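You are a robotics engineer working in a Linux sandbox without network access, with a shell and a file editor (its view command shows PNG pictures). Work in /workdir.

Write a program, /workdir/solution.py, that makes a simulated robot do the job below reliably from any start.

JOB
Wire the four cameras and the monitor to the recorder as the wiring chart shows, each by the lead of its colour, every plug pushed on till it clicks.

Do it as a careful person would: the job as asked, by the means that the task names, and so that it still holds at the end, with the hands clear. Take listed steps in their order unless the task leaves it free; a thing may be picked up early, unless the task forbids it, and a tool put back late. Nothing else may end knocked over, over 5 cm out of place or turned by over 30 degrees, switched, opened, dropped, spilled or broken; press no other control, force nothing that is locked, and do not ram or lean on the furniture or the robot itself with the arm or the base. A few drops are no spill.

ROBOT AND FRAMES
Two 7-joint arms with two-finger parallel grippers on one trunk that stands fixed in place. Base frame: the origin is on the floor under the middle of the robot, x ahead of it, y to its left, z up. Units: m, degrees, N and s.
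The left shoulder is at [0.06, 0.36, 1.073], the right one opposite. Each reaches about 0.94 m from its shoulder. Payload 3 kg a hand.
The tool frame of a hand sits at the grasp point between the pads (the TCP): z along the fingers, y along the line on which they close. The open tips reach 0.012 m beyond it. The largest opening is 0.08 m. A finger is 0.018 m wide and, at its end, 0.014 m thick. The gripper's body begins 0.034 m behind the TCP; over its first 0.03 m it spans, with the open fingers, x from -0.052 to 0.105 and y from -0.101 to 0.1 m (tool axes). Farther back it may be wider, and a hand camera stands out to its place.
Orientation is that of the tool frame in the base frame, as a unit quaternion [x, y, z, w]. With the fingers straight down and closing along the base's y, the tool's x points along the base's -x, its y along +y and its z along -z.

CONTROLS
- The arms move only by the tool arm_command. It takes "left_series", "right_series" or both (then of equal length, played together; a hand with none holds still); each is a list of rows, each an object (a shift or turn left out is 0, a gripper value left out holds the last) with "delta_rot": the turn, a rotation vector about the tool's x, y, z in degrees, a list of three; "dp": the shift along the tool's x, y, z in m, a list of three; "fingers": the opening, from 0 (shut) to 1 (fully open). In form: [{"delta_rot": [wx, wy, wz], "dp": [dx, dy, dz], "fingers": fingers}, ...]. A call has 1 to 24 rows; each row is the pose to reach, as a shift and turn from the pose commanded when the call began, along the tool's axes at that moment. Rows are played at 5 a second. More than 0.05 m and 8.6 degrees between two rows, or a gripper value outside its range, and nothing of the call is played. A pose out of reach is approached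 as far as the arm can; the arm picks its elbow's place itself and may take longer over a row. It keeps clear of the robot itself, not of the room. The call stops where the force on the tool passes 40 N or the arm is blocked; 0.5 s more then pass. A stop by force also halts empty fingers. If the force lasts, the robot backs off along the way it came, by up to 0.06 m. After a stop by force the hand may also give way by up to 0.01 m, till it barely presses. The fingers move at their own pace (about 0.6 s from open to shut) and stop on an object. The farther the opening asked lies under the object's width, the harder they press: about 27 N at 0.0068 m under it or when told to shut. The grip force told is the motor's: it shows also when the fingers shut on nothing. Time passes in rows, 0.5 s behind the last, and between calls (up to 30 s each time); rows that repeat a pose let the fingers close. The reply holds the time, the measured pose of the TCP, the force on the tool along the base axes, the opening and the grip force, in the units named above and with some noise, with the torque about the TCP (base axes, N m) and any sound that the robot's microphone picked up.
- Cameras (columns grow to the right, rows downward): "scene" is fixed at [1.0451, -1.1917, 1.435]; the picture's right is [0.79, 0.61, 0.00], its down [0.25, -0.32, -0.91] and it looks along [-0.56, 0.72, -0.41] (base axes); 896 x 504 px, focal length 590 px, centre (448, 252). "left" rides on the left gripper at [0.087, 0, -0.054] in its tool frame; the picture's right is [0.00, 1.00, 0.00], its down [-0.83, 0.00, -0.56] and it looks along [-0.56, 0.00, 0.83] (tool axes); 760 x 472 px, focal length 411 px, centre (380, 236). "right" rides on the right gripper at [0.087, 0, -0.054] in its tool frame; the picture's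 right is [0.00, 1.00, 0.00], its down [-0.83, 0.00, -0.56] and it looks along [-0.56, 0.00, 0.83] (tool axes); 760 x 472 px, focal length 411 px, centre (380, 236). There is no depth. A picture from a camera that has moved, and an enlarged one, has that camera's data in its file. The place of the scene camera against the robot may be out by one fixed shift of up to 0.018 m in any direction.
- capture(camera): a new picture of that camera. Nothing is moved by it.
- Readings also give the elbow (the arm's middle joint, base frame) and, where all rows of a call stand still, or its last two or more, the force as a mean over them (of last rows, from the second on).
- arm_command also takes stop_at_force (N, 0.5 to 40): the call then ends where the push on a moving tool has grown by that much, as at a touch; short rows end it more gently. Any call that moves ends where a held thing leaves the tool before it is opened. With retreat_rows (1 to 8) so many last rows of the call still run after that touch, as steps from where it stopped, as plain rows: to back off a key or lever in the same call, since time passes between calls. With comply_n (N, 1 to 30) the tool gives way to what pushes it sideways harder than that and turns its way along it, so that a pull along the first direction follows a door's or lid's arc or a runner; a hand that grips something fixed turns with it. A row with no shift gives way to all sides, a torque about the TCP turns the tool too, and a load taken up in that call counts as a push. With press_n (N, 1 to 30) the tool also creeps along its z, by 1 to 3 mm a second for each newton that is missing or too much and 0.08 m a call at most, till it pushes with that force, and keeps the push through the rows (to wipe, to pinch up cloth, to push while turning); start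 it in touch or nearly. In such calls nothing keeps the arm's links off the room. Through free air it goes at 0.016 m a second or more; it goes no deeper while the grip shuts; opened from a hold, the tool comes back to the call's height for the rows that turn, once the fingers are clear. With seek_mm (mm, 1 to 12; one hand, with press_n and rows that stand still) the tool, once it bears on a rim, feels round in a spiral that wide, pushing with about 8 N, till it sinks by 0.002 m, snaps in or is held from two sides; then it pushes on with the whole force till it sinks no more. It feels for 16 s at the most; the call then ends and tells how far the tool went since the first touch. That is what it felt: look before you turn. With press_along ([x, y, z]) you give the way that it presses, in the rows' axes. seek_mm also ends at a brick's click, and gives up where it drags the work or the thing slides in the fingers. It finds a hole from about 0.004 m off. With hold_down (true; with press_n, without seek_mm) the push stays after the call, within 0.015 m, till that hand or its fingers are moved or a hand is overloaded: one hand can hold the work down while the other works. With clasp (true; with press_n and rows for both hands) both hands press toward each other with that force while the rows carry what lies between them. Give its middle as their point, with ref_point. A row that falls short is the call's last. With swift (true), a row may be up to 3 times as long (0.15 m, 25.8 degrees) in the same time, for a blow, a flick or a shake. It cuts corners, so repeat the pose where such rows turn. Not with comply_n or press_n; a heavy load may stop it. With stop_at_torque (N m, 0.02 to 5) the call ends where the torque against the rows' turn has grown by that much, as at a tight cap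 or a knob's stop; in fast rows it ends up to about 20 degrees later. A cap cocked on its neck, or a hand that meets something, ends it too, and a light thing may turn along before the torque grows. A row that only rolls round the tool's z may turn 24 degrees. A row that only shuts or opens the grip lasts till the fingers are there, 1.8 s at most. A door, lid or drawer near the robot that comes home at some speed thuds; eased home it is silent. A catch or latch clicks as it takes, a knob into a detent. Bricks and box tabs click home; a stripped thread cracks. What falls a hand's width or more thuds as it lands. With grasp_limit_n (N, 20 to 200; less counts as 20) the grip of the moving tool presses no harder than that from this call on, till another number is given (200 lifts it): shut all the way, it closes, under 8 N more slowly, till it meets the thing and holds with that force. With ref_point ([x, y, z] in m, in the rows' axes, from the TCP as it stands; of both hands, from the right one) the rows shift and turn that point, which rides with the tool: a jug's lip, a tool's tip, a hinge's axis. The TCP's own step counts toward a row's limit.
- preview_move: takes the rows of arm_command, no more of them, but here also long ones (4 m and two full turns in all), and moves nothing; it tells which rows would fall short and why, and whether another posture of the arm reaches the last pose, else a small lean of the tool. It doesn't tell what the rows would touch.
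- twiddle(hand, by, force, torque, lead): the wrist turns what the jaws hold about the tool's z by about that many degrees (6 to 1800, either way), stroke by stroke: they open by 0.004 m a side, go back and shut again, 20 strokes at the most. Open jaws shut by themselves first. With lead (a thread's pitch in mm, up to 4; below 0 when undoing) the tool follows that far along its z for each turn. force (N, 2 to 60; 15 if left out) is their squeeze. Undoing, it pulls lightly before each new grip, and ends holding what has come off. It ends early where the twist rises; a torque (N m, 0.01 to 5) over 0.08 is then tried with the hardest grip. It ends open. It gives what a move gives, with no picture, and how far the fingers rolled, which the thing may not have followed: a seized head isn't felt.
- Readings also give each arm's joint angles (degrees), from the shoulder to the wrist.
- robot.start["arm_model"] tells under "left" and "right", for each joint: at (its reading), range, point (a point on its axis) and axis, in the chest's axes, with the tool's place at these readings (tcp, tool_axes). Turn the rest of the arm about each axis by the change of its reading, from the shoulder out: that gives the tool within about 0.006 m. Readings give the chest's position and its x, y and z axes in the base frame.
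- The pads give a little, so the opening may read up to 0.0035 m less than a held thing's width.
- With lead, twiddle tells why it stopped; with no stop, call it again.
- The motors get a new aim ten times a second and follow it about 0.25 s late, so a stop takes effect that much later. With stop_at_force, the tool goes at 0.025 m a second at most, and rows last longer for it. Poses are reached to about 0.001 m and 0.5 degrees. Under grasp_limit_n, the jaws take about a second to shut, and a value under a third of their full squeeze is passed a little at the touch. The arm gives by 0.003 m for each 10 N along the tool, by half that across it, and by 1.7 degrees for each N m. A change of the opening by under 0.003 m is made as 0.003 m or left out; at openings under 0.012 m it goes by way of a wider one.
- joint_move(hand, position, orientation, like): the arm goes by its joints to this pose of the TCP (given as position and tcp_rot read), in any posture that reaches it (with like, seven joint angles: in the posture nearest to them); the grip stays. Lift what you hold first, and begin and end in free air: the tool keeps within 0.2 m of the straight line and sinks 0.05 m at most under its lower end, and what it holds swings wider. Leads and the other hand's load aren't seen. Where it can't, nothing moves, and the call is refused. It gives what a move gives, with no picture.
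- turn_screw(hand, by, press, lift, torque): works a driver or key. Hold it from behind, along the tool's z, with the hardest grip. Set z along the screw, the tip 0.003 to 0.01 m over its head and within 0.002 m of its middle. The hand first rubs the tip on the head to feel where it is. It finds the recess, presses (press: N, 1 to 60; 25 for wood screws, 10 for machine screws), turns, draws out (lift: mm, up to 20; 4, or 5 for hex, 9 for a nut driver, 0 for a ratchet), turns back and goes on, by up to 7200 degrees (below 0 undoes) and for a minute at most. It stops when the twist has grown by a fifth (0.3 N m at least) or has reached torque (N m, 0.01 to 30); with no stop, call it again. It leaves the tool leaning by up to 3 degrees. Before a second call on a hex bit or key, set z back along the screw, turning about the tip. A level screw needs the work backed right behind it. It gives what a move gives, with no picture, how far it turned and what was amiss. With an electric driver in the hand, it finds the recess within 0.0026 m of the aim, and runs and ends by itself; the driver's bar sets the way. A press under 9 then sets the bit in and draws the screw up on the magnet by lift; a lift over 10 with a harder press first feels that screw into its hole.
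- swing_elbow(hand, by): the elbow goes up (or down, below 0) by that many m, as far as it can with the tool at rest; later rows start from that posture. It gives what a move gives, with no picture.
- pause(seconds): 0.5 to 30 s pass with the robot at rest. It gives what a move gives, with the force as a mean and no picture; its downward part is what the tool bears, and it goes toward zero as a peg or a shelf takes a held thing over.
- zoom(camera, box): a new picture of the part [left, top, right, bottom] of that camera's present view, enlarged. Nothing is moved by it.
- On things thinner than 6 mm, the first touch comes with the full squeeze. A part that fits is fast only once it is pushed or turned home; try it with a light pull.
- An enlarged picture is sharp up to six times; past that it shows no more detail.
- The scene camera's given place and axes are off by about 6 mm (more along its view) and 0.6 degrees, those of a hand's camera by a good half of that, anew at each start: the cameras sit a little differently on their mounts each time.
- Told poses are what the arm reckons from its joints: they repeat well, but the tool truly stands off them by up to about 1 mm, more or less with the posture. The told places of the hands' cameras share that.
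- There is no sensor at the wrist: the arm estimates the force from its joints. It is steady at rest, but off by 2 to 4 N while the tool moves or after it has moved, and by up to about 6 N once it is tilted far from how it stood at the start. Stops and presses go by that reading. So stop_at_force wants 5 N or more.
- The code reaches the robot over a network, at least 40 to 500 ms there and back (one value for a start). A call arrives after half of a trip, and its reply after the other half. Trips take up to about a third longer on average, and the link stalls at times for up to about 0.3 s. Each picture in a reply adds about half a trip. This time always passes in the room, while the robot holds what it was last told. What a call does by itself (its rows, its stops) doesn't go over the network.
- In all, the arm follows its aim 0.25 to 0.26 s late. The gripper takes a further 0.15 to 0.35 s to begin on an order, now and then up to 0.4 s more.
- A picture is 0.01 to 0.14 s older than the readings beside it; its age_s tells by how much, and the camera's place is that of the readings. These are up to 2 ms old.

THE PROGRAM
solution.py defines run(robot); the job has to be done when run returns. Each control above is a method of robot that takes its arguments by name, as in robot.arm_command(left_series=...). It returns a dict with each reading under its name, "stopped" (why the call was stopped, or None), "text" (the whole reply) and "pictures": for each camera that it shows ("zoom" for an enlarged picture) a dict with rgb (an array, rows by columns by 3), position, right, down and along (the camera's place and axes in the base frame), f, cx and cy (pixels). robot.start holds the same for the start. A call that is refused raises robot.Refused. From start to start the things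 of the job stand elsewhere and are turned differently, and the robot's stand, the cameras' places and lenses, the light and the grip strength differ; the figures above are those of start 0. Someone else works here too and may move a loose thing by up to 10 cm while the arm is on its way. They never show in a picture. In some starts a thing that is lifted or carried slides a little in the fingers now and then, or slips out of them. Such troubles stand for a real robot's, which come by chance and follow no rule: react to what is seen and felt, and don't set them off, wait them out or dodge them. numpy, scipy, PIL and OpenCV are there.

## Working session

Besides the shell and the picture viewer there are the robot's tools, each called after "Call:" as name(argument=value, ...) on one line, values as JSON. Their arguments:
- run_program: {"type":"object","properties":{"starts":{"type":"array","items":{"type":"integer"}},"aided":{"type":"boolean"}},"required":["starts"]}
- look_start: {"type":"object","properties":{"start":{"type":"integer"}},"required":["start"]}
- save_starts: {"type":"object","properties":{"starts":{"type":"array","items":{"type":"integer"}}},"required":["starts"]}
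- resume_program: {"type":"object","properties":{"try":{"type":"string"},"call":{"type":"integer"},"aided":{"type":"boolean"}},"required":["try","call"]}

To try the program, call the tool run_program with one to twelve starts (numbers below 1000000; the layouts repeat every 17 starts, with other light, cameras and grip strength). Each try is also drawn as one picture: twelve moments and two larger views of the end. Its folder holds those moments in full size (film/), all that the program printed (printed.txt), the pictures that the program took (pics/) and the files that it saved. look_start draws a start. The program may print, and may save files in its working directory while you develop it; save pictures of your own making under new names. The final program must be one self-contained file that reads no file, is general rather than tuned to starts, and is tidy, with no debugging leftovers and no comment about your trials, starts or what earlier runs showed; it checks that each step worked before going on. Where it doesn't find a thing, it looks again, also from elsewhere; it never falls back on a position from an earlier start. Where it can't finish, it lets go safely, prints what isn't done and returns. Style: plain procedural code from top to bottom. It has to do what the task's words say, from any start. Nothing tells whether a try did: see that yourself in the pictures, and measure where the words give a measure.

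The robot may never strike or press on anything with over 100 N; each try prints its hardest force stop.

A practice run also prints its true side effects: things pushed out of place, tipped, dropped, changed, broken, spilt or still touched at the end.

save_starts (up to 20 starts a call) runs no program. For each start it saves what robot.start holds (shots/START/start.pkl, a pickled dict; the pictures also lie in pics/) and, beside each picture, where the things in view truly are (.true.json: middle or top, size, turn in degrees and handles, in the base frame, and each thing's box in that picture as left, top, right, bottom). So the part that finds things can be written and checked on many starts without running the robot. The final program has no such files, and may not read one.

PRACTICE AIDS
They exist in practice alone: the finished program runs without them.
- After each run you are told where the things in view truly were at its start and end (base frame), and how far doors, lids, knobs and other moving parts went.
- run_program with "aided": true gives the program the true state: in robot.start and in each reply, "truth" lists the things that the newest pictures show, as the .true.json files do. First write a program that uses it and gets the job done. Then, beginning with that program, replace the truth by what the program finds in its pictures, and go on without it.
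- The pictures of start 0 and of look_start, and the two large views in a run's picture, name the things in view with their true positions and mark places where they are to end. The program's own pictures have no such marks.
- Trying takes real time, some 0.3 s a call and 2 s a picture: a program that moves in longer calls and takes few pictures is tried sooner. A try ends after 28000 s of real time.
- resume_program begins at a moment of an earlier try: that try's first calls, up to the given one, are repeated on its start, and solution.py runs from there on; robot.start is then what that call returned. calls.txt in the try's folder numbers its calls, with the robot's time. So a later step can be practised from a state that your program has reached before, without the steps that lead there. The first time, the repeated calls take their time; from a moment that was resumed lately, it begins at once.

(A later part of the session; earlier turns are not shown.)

Call:
run_program(starts=[2026,2027,2028,2029,2030,2031,2032,2033,2051])

```text
start 2026: the program ran to its end; ended at 693 s after 323 calls; force stops 0; side effects: none; picture: runs/036_start2026/film.png
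truly, at the start (base frame, m): yellow patch lead middle [0.718, -0.133, 0.745]; yellow patch plug middle [0.577, -0.094, 0.751], turned 135.0 degrees; yellow patch plug middle [0.819, -0.307, 0.748], turned -151.0 degrees; blue patch lead middle [0.68, 0.016, 0.743]; blue patch plug middle [0.548, 0.179, 0.748], turned 62.0 degrees; blue patch plug middle [0.813, -0.147, 0.748], turned 59.0 degrees; red patch lead middle [0.608, -0.102, 0.744]; red patch plug middle [0.424, 0.0, 0.748], turned -101.0 degrees; red patch plug middle [0.791, -0.204, 0.748], turned 6.0 degrees; green patch lead middle [0.578, 0.013, 0.744]; green patch plug middle [0.408, 0.132, 0.748], turned 67.0 degrees; green patch plug middle [0.766, -0.066, 0.748], turned -78.0 degrees; white patch lead middle [0.485, -0.034, 0.743]; white patch plug middle [0.341, 0.119, 0.748], turned 34.0 degrees; white patch plug middle [0.629, -0.186, 0.748], turned 38.0 degrees; wiring chart middle [0.886, 0.25, 0.873], turned -43.0 degrees
truly, at the end (base frame, m): yellow patch lead middle [0.475, 0.114, 0.76]; yellow patch plug middle [0.612, 0.12, 0.774], turned 135.0 degrees; yellow patch plug middle [0.475, 0.256, 0.775], turned -44.0 degrees; blue patch lead middle [0.524, 0.059, 0.756]; blue patch plug middle [0.664, 0.067, 0.773], turned 134.0 degrees; blue patch plug middle [0.532, 0.199, 0.775], turned -27.0 degrees; red patch lead middle [0.596, -0.003, 0.753]; red patch plug middle [0.744, -0.013, 0.774], turned 136.0 degrees; red patch plug middle [0.586, 0.146, 0.773], turned 172.0 degrees; green patch lead middle [0.646, -0.045, 0.755]; green patch plug middle [0.8, -0.069, 0.773], turned -32.0 degrees; green patch plug middle [0.638, 0.093, 0.776], turned 127.0 degrees; white patch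 lead middle [0.711, -0.114, 0.76]; white patch plug middle [0.69, 0.041, 0.774], turned 163.0 degrees; white patch plug middle [0.866, -0.134, 0.774], turned 131.0 degrees
Chart: GATE to CH 1 by red; DOOR to CH 2 by yellow; SHED to CH 3 by green; YARD to CH 4 by blue; MONITOR to OUT by white
A green plug did not go on.
All ten plugs are home.

start 2027: the program ran to its end; ended at 639 s after 266 calls; force stops 0; side effects: none; picture: runs/036_start2027/film.png
truly, at the start (base frame, m): yellow patch lead middle [0.723, -0.111, 0.743]; yellow patch plug middle [0.535, -0.016, 0.748], turned 87.0 degrees; yellow patch plug middle [0.909, -0.208, 0.748], turned 150.0 degrees; blue patch lead middle [0.689, -0.014, 0.743]; blue patch plug middle [0.545, 0.139, 0.748], turned -7.0 degrees; blue patch plug middle [0.841, -0.158, 0.749], turned 62.0 degrees; red patch lead middle [0.603, -0.192, 0.743]; red patch plug middle [0.448, -0.05, 0.748], turned 38.0 degrees; red patch plug middle [0.757, -0.334, 0.748], turned 38.0 degrees; green patch lead middle [0.718, -0.076, 0.745]; green patch plug middle [0.615, 0.105, 0.748], turned 6.0 degrees; green patch plug middle [0.81, -0.264, 0.748], turned 37.0 degrees; white patch lead middle [0.524, -0.066, 0.743]; white patch plug middle [0.382, 0.088, 0.748], turned 35.0 degrees; white patch plug middle [0.666, -0.221, 0.748], turned 36.0 degrees; wiring chart middle [0.844, 0.277, 0.873], turned -46.0 degrees
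truly, at the end (base frame, m): yellow patch lead middle [0.509, 0.078, 0.757]; yellow patch plug middle [0.51, 0.221, 0.775], turned -113.0 degrees; yellow patch plug middle [0.646, 0.084, 0.776], turned 85.0 degrees; blue patch lead middle [0.562, 0.023, 0.759]; blue patch plug middle [0.568, 0.164, 0.774], turned -72.0 degrees; blue patch plug middle [0.7, 0.031, 0.776], turned 124.0 degrees; red patch lead middle [0.63, -0.039, 0.763]; red patch plug middle [0.621, 0.11, 0.775], turned -156.0 degrees; red patch plug middle [0.78, -0.048, 0.775], turned 29.0 degrees; green patch lead middle [0.685, -0.091, 0.756]; green patch plug middle [0.673, 0.058, 0.775], turned -163.0 degrees; green patch plug middle [0.836, -0.105, 0.774], turned 14.0 degrees; white patch lead middle [0.752, -0.15, 0.756]; white patch plug middle [0.901, -0.17, 0.774], turned -49.0 degrees; white patch plug middle [0.726, 0.006, 0.775], turned 135.0 degrees
Chart: GATE to CH 1 by red; DOOR to CH 2 by yellow; SHED to CH 3 by green; YARD to CH 4 by blue; MONITOR to OUT by white
All ten plugs are home.

start 2028: the program ran to its end; ended at 706 s after 330 calls; force stops 0; side effects: none; picture: runs/036_start2028/film.png
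truly, at the start (base frame, m): yellow patch lead middle [0.752, -0.12, 0.743]; yellow patch plug middle [0.639, 0.058, 0.748], turned -148.0 degrees; yellow patch plug middle [0.868, -0.295, 0.748], turned 34.0 degrees; blue patch lead middle [0.677, 0.001, 0.743]; blue patch plug middle [0.539, 0.159, 0.748], turned 44.0 degrees; blue patch plug middle [0.814, -0.158, 0.748], turned 49.0 degrees; red patch lead middle [0.554, -0.146, 0.743]; red patch plug middle [0.398, -0.005, 0.748], turned 37.0 degrees; red patch plug middle [0.708, -0.289, 0.748], turned 38.0 degrees; green patch lead middle [0.578, 0.009, 0.743]; green patch plug middle [0.447, 0.173, 0.748], turned 30.0 degrees; green patch plug middle [0.71, -0.155, 0.748], turned 31.0 degrees; white patch lead middle [0.571, -0.054, 0.743]; white patch plug middle [0.441, 0.111, 0.748], turned 30.0 degrees; white patch plug middle [0.701, -0.219, 0.748], turned 30.0 degrees; wiring chart middle [0.884, 0.266, 0.873], turned -51.0 degrees
truly, at the end (base frame, m): yellow patch lead middle [0.51, 0.075, 0.755]; yellow patch plug middle [0.647, 0.084, 0.774], turned 135.0 degrees; yellow patch plug middle [0.511, 0.22, 0.775], turned 132.0 degrees; blue patch lead middle [0.559, 0.024, 0.756]; blue patch plug middle [0.699, 0.032, 0.774], turned -94.0 degrees; blue patch plug middle [0.567, 0.164, 0.774], turned -45.0 degrees; red patch lead middle [0.63, -0.039, 0.761]; red patch plug middle [0.621, 0.11, 0.774], turned -125.0 degrees; red patch plug middle [0.779, -0.048, 0.773], turned -89.0 degrees; green patch lead middle [0.687, -0.093, 0.755]; green patch plug middle [0.673, 0.058, 0.774], turned -47.0 degrees; green patch plug middle [0.836, -0.105, 0.774], turned 138.0 degrees; white patch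 lead middle [0.75, -0.149, 0.756]; white patch plug middle [0.725, 0.006, 0.776], turned -53.0 degrees; white patch plug middle [0.901, -0.17, 0.774], turned 136.0 degrees
Chart: GATE to CH 1 by red; DOOR to CH 2 by yellow; SHED to CH 3 by green; YARD to CH 4 by blue; MONITOR to OUT by white
A green plug slipped out of the fingers as it was lifted.
All ten plugs are home.

start 2029: the program ran to its end; ended at 568 s after 275 calls; force stops 0; side effects: none; picture: runs/036_start2029/film.png
truly, at the start (base frame, m): yellow patch lead middle [0.589, 0.002, 0.743]; yellow patch plug middle [0.441, 0.151, 0.748], turned 31.0 degrees; yellow patch plug middle [0.738, -0.146, 0.748], turned 32.0 degrees; blue patch lead middle [0.585, 0.159, 0.743]; blue patch plug middle [0.432, 0.304, 0.748], turned 32.0 degrees; blue patch plug middle [0.737, 0.015, 0.748], turned 33.0 degrees; red patch lead middle [0.599, -0.096, 0.743]; red patch plug middle [0.456, 0.057, 0.748], turned 31.0 degrees; red patch plug middle [0.742, -0.249, 0.748], turned 11.0 degrees; green patch lead middle [0.509, 0.109, 0.743]; green patch plug middle [0.363, 0.26, 0.748], turned 37.0 degrees; green patch plug middle [0.656, -0.041, 0.748], turned 37.0 degrees; white patch lead middle [0.509, -0.004, 0.744]; white patch plug middle [0.346, 0.128, 0.748], turned 29.0 degrees; white patch plug middle [0.676, -0.131, 0.748], turned 23.0 degrees; red cap middle [0.847, -0.291, 0.747], turned 135.0 degrees
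truly, at the end (base frame, m): yellow patch lead middle [0.47, 0.187, 0.755]; yellow patch plug middle [0.475, 0.327, 0.775], turned -70.0 degrees; yellow patch plug middle [0.612, 0.19, 0.774], turned -43.0 degrees; blue patch lead middle [0.525, 0.128, 0.754]; blue patch plug middle [0.664, 0.138, 0.774], turned 135.0 degrees; blue patch plug middle [0.532, 0.27, 0.772], turned 162.0 degrees; red patch lead middle [0.595, 0.068, 0.761]; red patch plug middle [0.586, 0.216, 0.774], turned -61.0 degrees; red patch plug middle [0.744, 0.058, 0.775], turned 21.0 degrees; green patch lead middle [0.651, 0.016, 0.756]; green patch plug middle [0.801, 0.001, 0.774], turned -163.0 degrees; green patch plug middle [0.638, 0.164, 0.774], turned 25.0 degrees; white patch lead middle [0.715, -0.043, 0.755]; white patch plug middle [0.69, 0.112, 0.774], turned -139.0 degrees; white patch plug middle [0.866, -0.064, 0.775], turned 121.0 degrees
Chart: GATE to CH 1 by red; DOOR to CH 2 by yellow; SHED to CH 3 by green; YARD to CH 4 by blue; MONITOR to OUT by white
All ten plugs are home.

start 2030: the program ran to its end; ended at 657 s after 275 calls; force stops 0; side effects: none; picture: runs/036_start2030/film.png
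truly, at the start (base frame, m): yellow patch lead middle [0.672, -0.148, 0.743]; yellow patch plug middle [0.525, 0.002, 0.748], turned 31.0 degrees; yellow patch plug middle [0.818, -0.299, 0.748], turned 32.0 degrees; blue patch lead middle [0.676, 0.037, 0.743]; blue patch plug middle [0.537, 0.194, 0.748], turned 27.0 degrees; blue patch plug middle [0.815, -0.121, 0.748], turned 28.0 degrees; red patch lead middle [0.604, -0.17, 0.743]; red patch plug middle [0.457, -0.02, 0.748], turned 34.0 degrees; red patch plug middle [0.751, -0.32, 0.748], turned 35.0 degrees; green patch lead middle [0.611, -0.022, 0.743]; green patch plug middle [0.482, 0.144, 0.748], turned 30.0 degrees; green patch plug middle [0.74, -0.187, 0.748], turned 30.0 degrees; white patch lead middle [0.558, -0.068, 0.743]; white patch plug middle [0.419, 0.089, 0.748], turned 33.0 degrees; white patch plug middle [0.698, -0.225, 0.748], turned 33.0 degrees
truly, at the end (base frame, m): yellow patch lead middle [0.508, 0.076, 0.754]; yellow patch plug middle [0.647, 0.084, 0.773], turned 135.0 degrees; yellow patch plug middle [0.511, 0.22, 0.773], turned -125.0 degrees; blue patch lead middle [0.562, 0.021, 0.755]; blue patch plug middle [0.699, 0.032, 0.774], turned 136.0 degrees; blue patch plug middle [0.567, 0.164, 0.773], turned -85.0 degrees; red patch lead middle [0.63, -0.038, 0.761]; red patch plug middle [0.621, 0.11, 0.774], turned -102.0 degrees; red patch plug middle [0.78, -0.048, 0.774], turned -78.0 degrees; green patch lead middle [0.687, -0.09, 0.756]; green patch plug middle [0.836, -0.105, 0.774], turned 138.0 degrees; green patch plug middle [0.673, 0.058, 0.774], turned -44.0 degrees; white patch lead middle [0.752, -0.149, 0.755]; white patch plug middle [0.901,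 -0.17, 0.774], turned -42.0 degrees; white patch plug middle [0.726, 0.006, 0.775], turned 123.0 degrees
Chart: GATE to CH 1 by red; DOOR to CH 2 by yellow; SHED to CH 3 by green; YARD to CH 4 by blue; MONITOR to OUT by white
All ten plugs are home.

start 2031: the program ran to its end; ended at 686 s after 292 calls; force stops 0; side effects: none; picture: runs/036_start2031/film.png
truly, at the start (base frame, m): yellow patch lead middle [0.665, -0.116, 0.743]; yellow patch plug middle [0.512, 0.027, 0.748], turned 35.0 degrees; yellow patch plug middle [0.819, -0.259, 0.748], turned 36.0 degrees; blue patch lead middle [0.7, -0.083, 0.743]; blue patch plug middle [0.541, 0.055, 0.748], turned 36.0 degrees; blue patch plug middle [0.858, -0.221, 0.748], turned 36.0 degrees; red patch lead middle [0.539, -0.116, 0.743]; red patch plug middle [0.39, 0.032, 0.748], turned 35.0 degrees; red patch plug middle [0.689, -0.264, 0.748], turned 36.0 degrees; green patch lead middle [0.529, -0.013, 0.743]; green patch plug middle [0.361, 0.114, 0.748], turned 38.0 degrees; green patch plug middle [0.698, -0.138, 0.748], turned 40.0 degrees; white patch lead middle [0.59, 0.041, 0.743]; white patch plug middle [0.419, 0.163, 0.748], turned 46.0 degrees; white patch plug middle [0.761, -0.081, 0.748], turned 47.0 degrees; wiring chart middle [0.928, 0.193, 0.873], turned -42.0 degrees
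truly, at the end (base frame, m): yellow patch lead middle [0.506, 0.08, 0.755]; yellow patch plug middle [0.647, 0.084, 0.774], turned 137.0 degrees; yellow patch plug middle [0.511, 0.221, 0.774], turned 7.0 degrees; blue patch lead middle [0.563, 0.022, 0.751]; blue patch plug middle [0.567, 0.164, 0.774], turned -21.0 degrees; blue patch plug middle [0.699, 0.031, 0.771], turned -50.0 degrees; red patch lead middle [0.631, -0.04, 0.76]; red patch plug middle [0.621, 0.11, 0.775], turned -63.0 degrees; red patch plug middle [0.779, -0.048, 0.773], turned 148.0 degrees; green patch lead middle [0.688, -0.092, 0.756]; green patch plug middle [0.836, -0.105, 0.775], turned -129.0 degrees; green patch plug middle [0.673, 0.058, 0.775], turned 132.0 degrees; white patch lead middle [0.752, -0.148, 0.756]; white patch plug middle [0.901, -0.17, 0.775], turned -50.0 degrees; white patch plug middle [0.726, 0.006, 0.774], turned -41.0 degrees
Chart: GATE to CH 1 by red; DOOR to CH 2 by yellow; SHED to CH 3 by green; YARD to CH 4 by blue; MONITOR to OUT by white
A green plug slipped out of the fingers as it was lifted.
All ten plugs are home.

start 2032: the program ran to its end; ended at 541 s after 253 calls; force stops 0; side effects: none; picture: runs/036_start2032/film.png
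truly, at the start (base frame, m): yellow patch lead middle [0.71, -0.1, 0.744]; yellow patch plug middle [0.597, 0.072, 0.748], turned 41.0 degrees; yellow patch plug middle [0.814, -0.279, 0.748], turned 25.0 degrees; blue patch lead middle [0.671, 0.022, 0.743]; blue patch plug middle [0.515, 0.163, 0.748], turned 7.0 degrees; blue patch plug middle [0.824, -0.121, 0.748], turned 18.0 degrees; red patch lead middle [0.633, -0.217, 0.743]; red patch plug middle [0.496, -0.058, 0.748], turned 31.0 degrees; red patch plug middle [0.769, -0.377, 0.748], turned 31.0 degrees; green patch lead middle [0.661, -0.058, 0.743]; green patch plug middle [0.501, 0.078, 0.748], turned 27.0 degrees; green patch plug middle [0.821, -0.193, 0.748], turned 12.0 degrees; white patch lead middle [0.52, -0.039, 0.743]; white patch plug middle [0.376, 0.114, 0.748], turned 35.0 degrees; white patch plug middle [0.665, -0.191, 0.748], turned 36.0 degrees; red cap middle [0.882, -0.397, 0.747], turned 135.0 degrees
truly, at the end (base frame, m): yellow patch lead middle [0.505, 0.081, 0.758]; yellow patch plug middle [0.647, 0.084, 0.774], turned 136.0 degrees; yellow patch plug middle [0.51, 0.22, 0.776], turned -13.0 degrees; blue patch lead middle [0.563, 0.023, 0.754]; blue patch plug middle [0.567, 0.164, 0.774], turned -39.0 degrees; blue patch plug middle [0.7, 0.032, 0.774], turned -69.0 degrees; red patch lead middle [0.63, -0.039, 0.762]; red patch plug middle [0.621, 0.11, 0.774], turned -154.0 degrees; red patch plug middle [0.78, -0.048, 0.775], turned 0.0 degrees; green patch lead middle [0.686, -0.093, 0.756]; green patch plug middle [0.673, 0.058, 0.774], turned -44.0 degrees; green patch plug middle [0.836, -0.104, 0.775], turned 30.0 degrees; white patch lead middle [0.748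, -0.15, 0.758]; white patch plug middle [0.726, 0.006, 0.774], turned -138.0 degrees; white patch plug middle [0.901, -0.17, 0.774], turned 129.0 degrees
Chart: GATE to CH 1 by red; DOOR to CH 2 by yellow; SHED to CH 3 by green; YARD to CH 4 by blue; MONITOR to OUT by white
All ten plugs are home.

start 2033: the program ran to its end; ended at 811 s after 317 calls; force stops 0; side effects: none; picture: runs/036_start2033/film.png
truly, at the start (base frame, m): yellow patch lead middle [0.696, 0.001, 0.743]; yellow patch plug middle [0.549, 0.151, 0.748], turned 31.0 degrees; yellow patch plug middle [0.843, -0.149, 0.748], turned 32.0 degrees; blue patch lead middle [0.707, -0.088, 0.744]; blue patch plug middle [0.551, 0.052, 0.748], turned -104.0 degrees; blue patch plug middle [0.863, -0.229, 0.748], turned 25.0 degrees; red patch lead middle [0.617, -0.214, 0.743]; red patch plug middle [0.476, -0.059, 0.748], turned 33.0 degrees; red patch plug middle [0.758, -0.37, 0.748], turned 33.0 degrees; green patch lead middle [0.576, 0.025, 0.743]; green patch plug middle [0.406, 0.149, 0.748], turned 68.0 degrees; green patch plug middle [0.747, -0.097, 0.748], turned 76.0 degrees; white patch lead middle [0.541, -0.103, 0.743]; white patch plug middle [0.391, 0.044, 0.748], turned 38.0 degrees; white patch plug middle [0.691, -0.249, 0.748], turned 39.0 degrees
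truly, at the end (base frame, m): yellow patch lead middle [0.512, 0.074, 0.754]; yellow patch plug middle [0.51, 0.221, 0.773], turned -34.0 degrees; yellow patch plug middle [0.647, 0.084, 0.774], turned 133.0 degrees; blue patch lead middle [0.557, 0.028, 0.757]; blue patch plug middle [0.567, 0.164, 0.774], turned -152.0 degrees; blue patch plug middle [0.699, 0.032, 0.774], turned 135.0 degrees; red patch lead middle [0.63, -0.038, 0.76]; red patch plug middle [0.621, 0.11, 0.775], turned 153.0 degrees; red patch plug middle [0.779, -0.048, 0.773], turned -108.0 degrees; green patch lead middle [0.686, -0.091, 0.754]; green patch plug middle [0.673, 0.058, 0.775], turned 171.0 degrees; green patch plug middle [0.836, -0.105, 0.774], turned -44.0 degrees; white patch lead middle [0.75, -0.149, 0.754]; white patch plug middle [0.725, 0.006, 0.772], turned 33.0 degrees; white patch plug middle [0.901, -0.17, 0.774], turned 134.0 degrees
Chart: GATE to CH 1 by red; DOOR to CH 2 by yellow; SHED to CH 3 by green; YARD to CH 4 by blue; MONITOR to OUT by white
All ten plugs are home.

start 2051: the program ran to its end; ended at 632 s after 293 calls; force stops 0; side effects: none; picture: runs/036_start2051/film.png
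truly, at the start (base frame, m): yellow patch lead middle [0.711, -0.074, 0.744]; yellow patch plug middle [0.6, 0.099, 0.748], turned 52.0 degrees; yellow patch plug middle [0.798, -0.263, 0.748], turned 9.0 degrees; blue patch lead middle [0.672, 0.048, 0.743]; blue patch plug middle [0.519, 0.191, 0.748], turned 15.0 degrees; blue patch plug middle [0.825, -0.096, 0.748], turned 28.0 degrees; red patch lead middle [0.532, -0.138, 0.743]; red patch plug middle [0.385, 0.012, 0.748], turned 35.0 degrees; red patch plug middle [0.678, -0.289, 0.748], turned 35.0 degrees; green patch lead middle [0.663, -0.021, 0.743]; green patch plug middle [0.515, 0.128, 0.748], turned 30.0 degrees; green patch plug middle [0.811, -0.169, 0.748], turned 38.0 degrees; white patch lead middle [0.575, -0.08, 0.743]; white patch plug middle [0.43, 0.071, 0.748], turned 37.0 degrees; white patch plug middle [0.722, -0.231, 0.748], turned 37.0 degrees
truly, at the end (base frame, m): yellow patch lead middle [0.507, 0.079, 0.754]; yellow patch plug middle [0.647, 0.084, 0.774], turned -174.0 degrees; yellow patch plug middle [0.511, 0.221, 0.774], turned 37.0 degrees; blue patch lead middle [0.558, 0.026, 0.755]; blue patch plug middle [0.699, 0.032, 0.774], turned 175.0 degrees; blue patch plug middle [0.567, 0.164, 0.774], turned -31.0 degrees; red patch lead middle [0.631, -0.039, 0.759]; red patch plug middle [0.621, 0.11, 0.774], turned 162.0 degrees; red patch plug middle [0.779, -0.048, 0.775], turned -23.0 degrees; green patch lead middle [0.687, -0.092, 0.755]; green patch plug middle [0.673, 0.058, 0.774], turned 137.0 degrees; green patch plug middle [0.836, -0.105, 0.773], turned 137.0 degrees; white patch lead middle [0.747, -0.148, 0.756]; white patch plug middle [0.725,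 0.006, 0.774], turned -56.0 degrees; white patch plug middle [0.901, -0.17, 0.774], turned 136.0 degrees
Chart: GATE to CH 1 by red; DOOR to CH 2 by yellow; SHED to CH 3 by green; YARD to CH 4 by blue; MONITOR to OUT by white
All ten plugs are home.
```

View /workdir/runs/036_start2026/film.png

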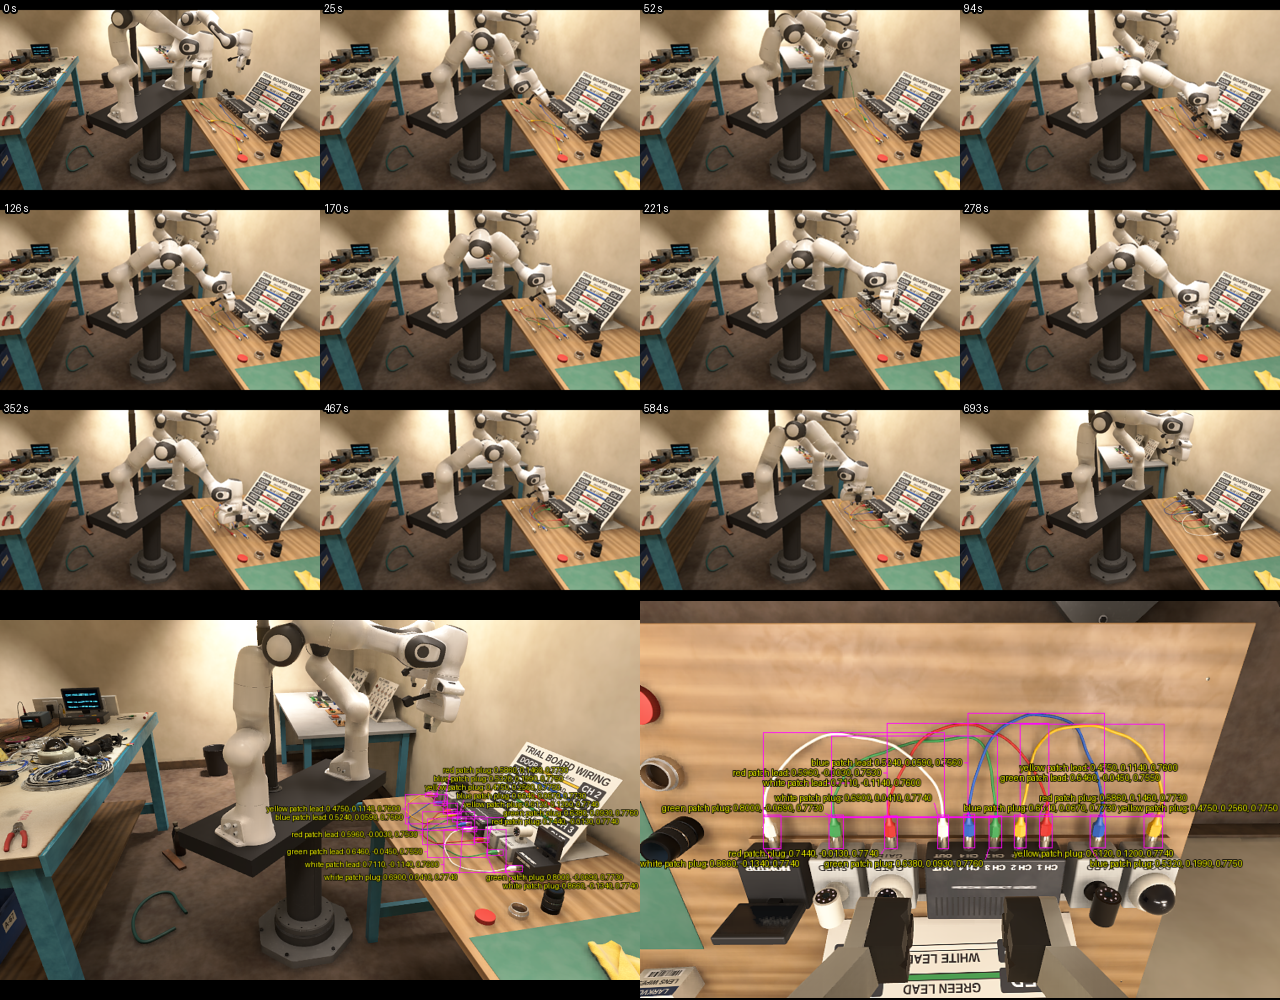

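```bash
cd /workdir && md5sum solution.py runs/035_start2034/solution.py runs/036_start2051/solution.py; grep -nE "open\(|pickle|imwrite|truth|debug|dbg|trial|import " solution.py; grep -n "print(" solution.py; wc -l solution.py; cat runs/03[56]_*/printed.txt | grep -v Chart | sort | uniq -c
```

```text
b55fefe2e9ca1f3d8b57f8cb214f7a65  solution.py
b55fefe2e9ca1f3d8b57f8cb214f7a65  runs/035_start2034/solution.py
b55fefe2e9ca1f3d8b57f8cb214f7a65  runs/036_start2051/solution.py
8:from itertools import permutations, product
10:import cv2
11:import numpy as np
12:from scipy import ndimage
13:from scipy.optimize import least_squares, minimize
14:from scipy.spatial.transform import Rotation
987:            print(f"A {plug['colour']} plug slipped out of the fingers as it was lifted.")
1317:            print(f"A {step['colour']} plug", "did not go on." if holds_plug() else "slipped out of the fingers.")
1359:    print("Chart:", "; ".join(f"{device} to {socket} by {colour}" for colour, (device, socket) in chart.items()))
1380:        print(do_job())
1384:        print(f"Not done: a call was refused ({refusal}); no plug is home on " + ", ".join(left) + ".")
1384 solution.py
      1 A blue plug slipped out of the fingers.
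      1 A green plug did not go on.
      2 A green plug slipped out of the fingers as it was lifted.
      1 A white plug slipped out of the fingers.
      1 A yellow plug slipped out of the fingers as it was lifted.
     18 All ten plugs are home.
```

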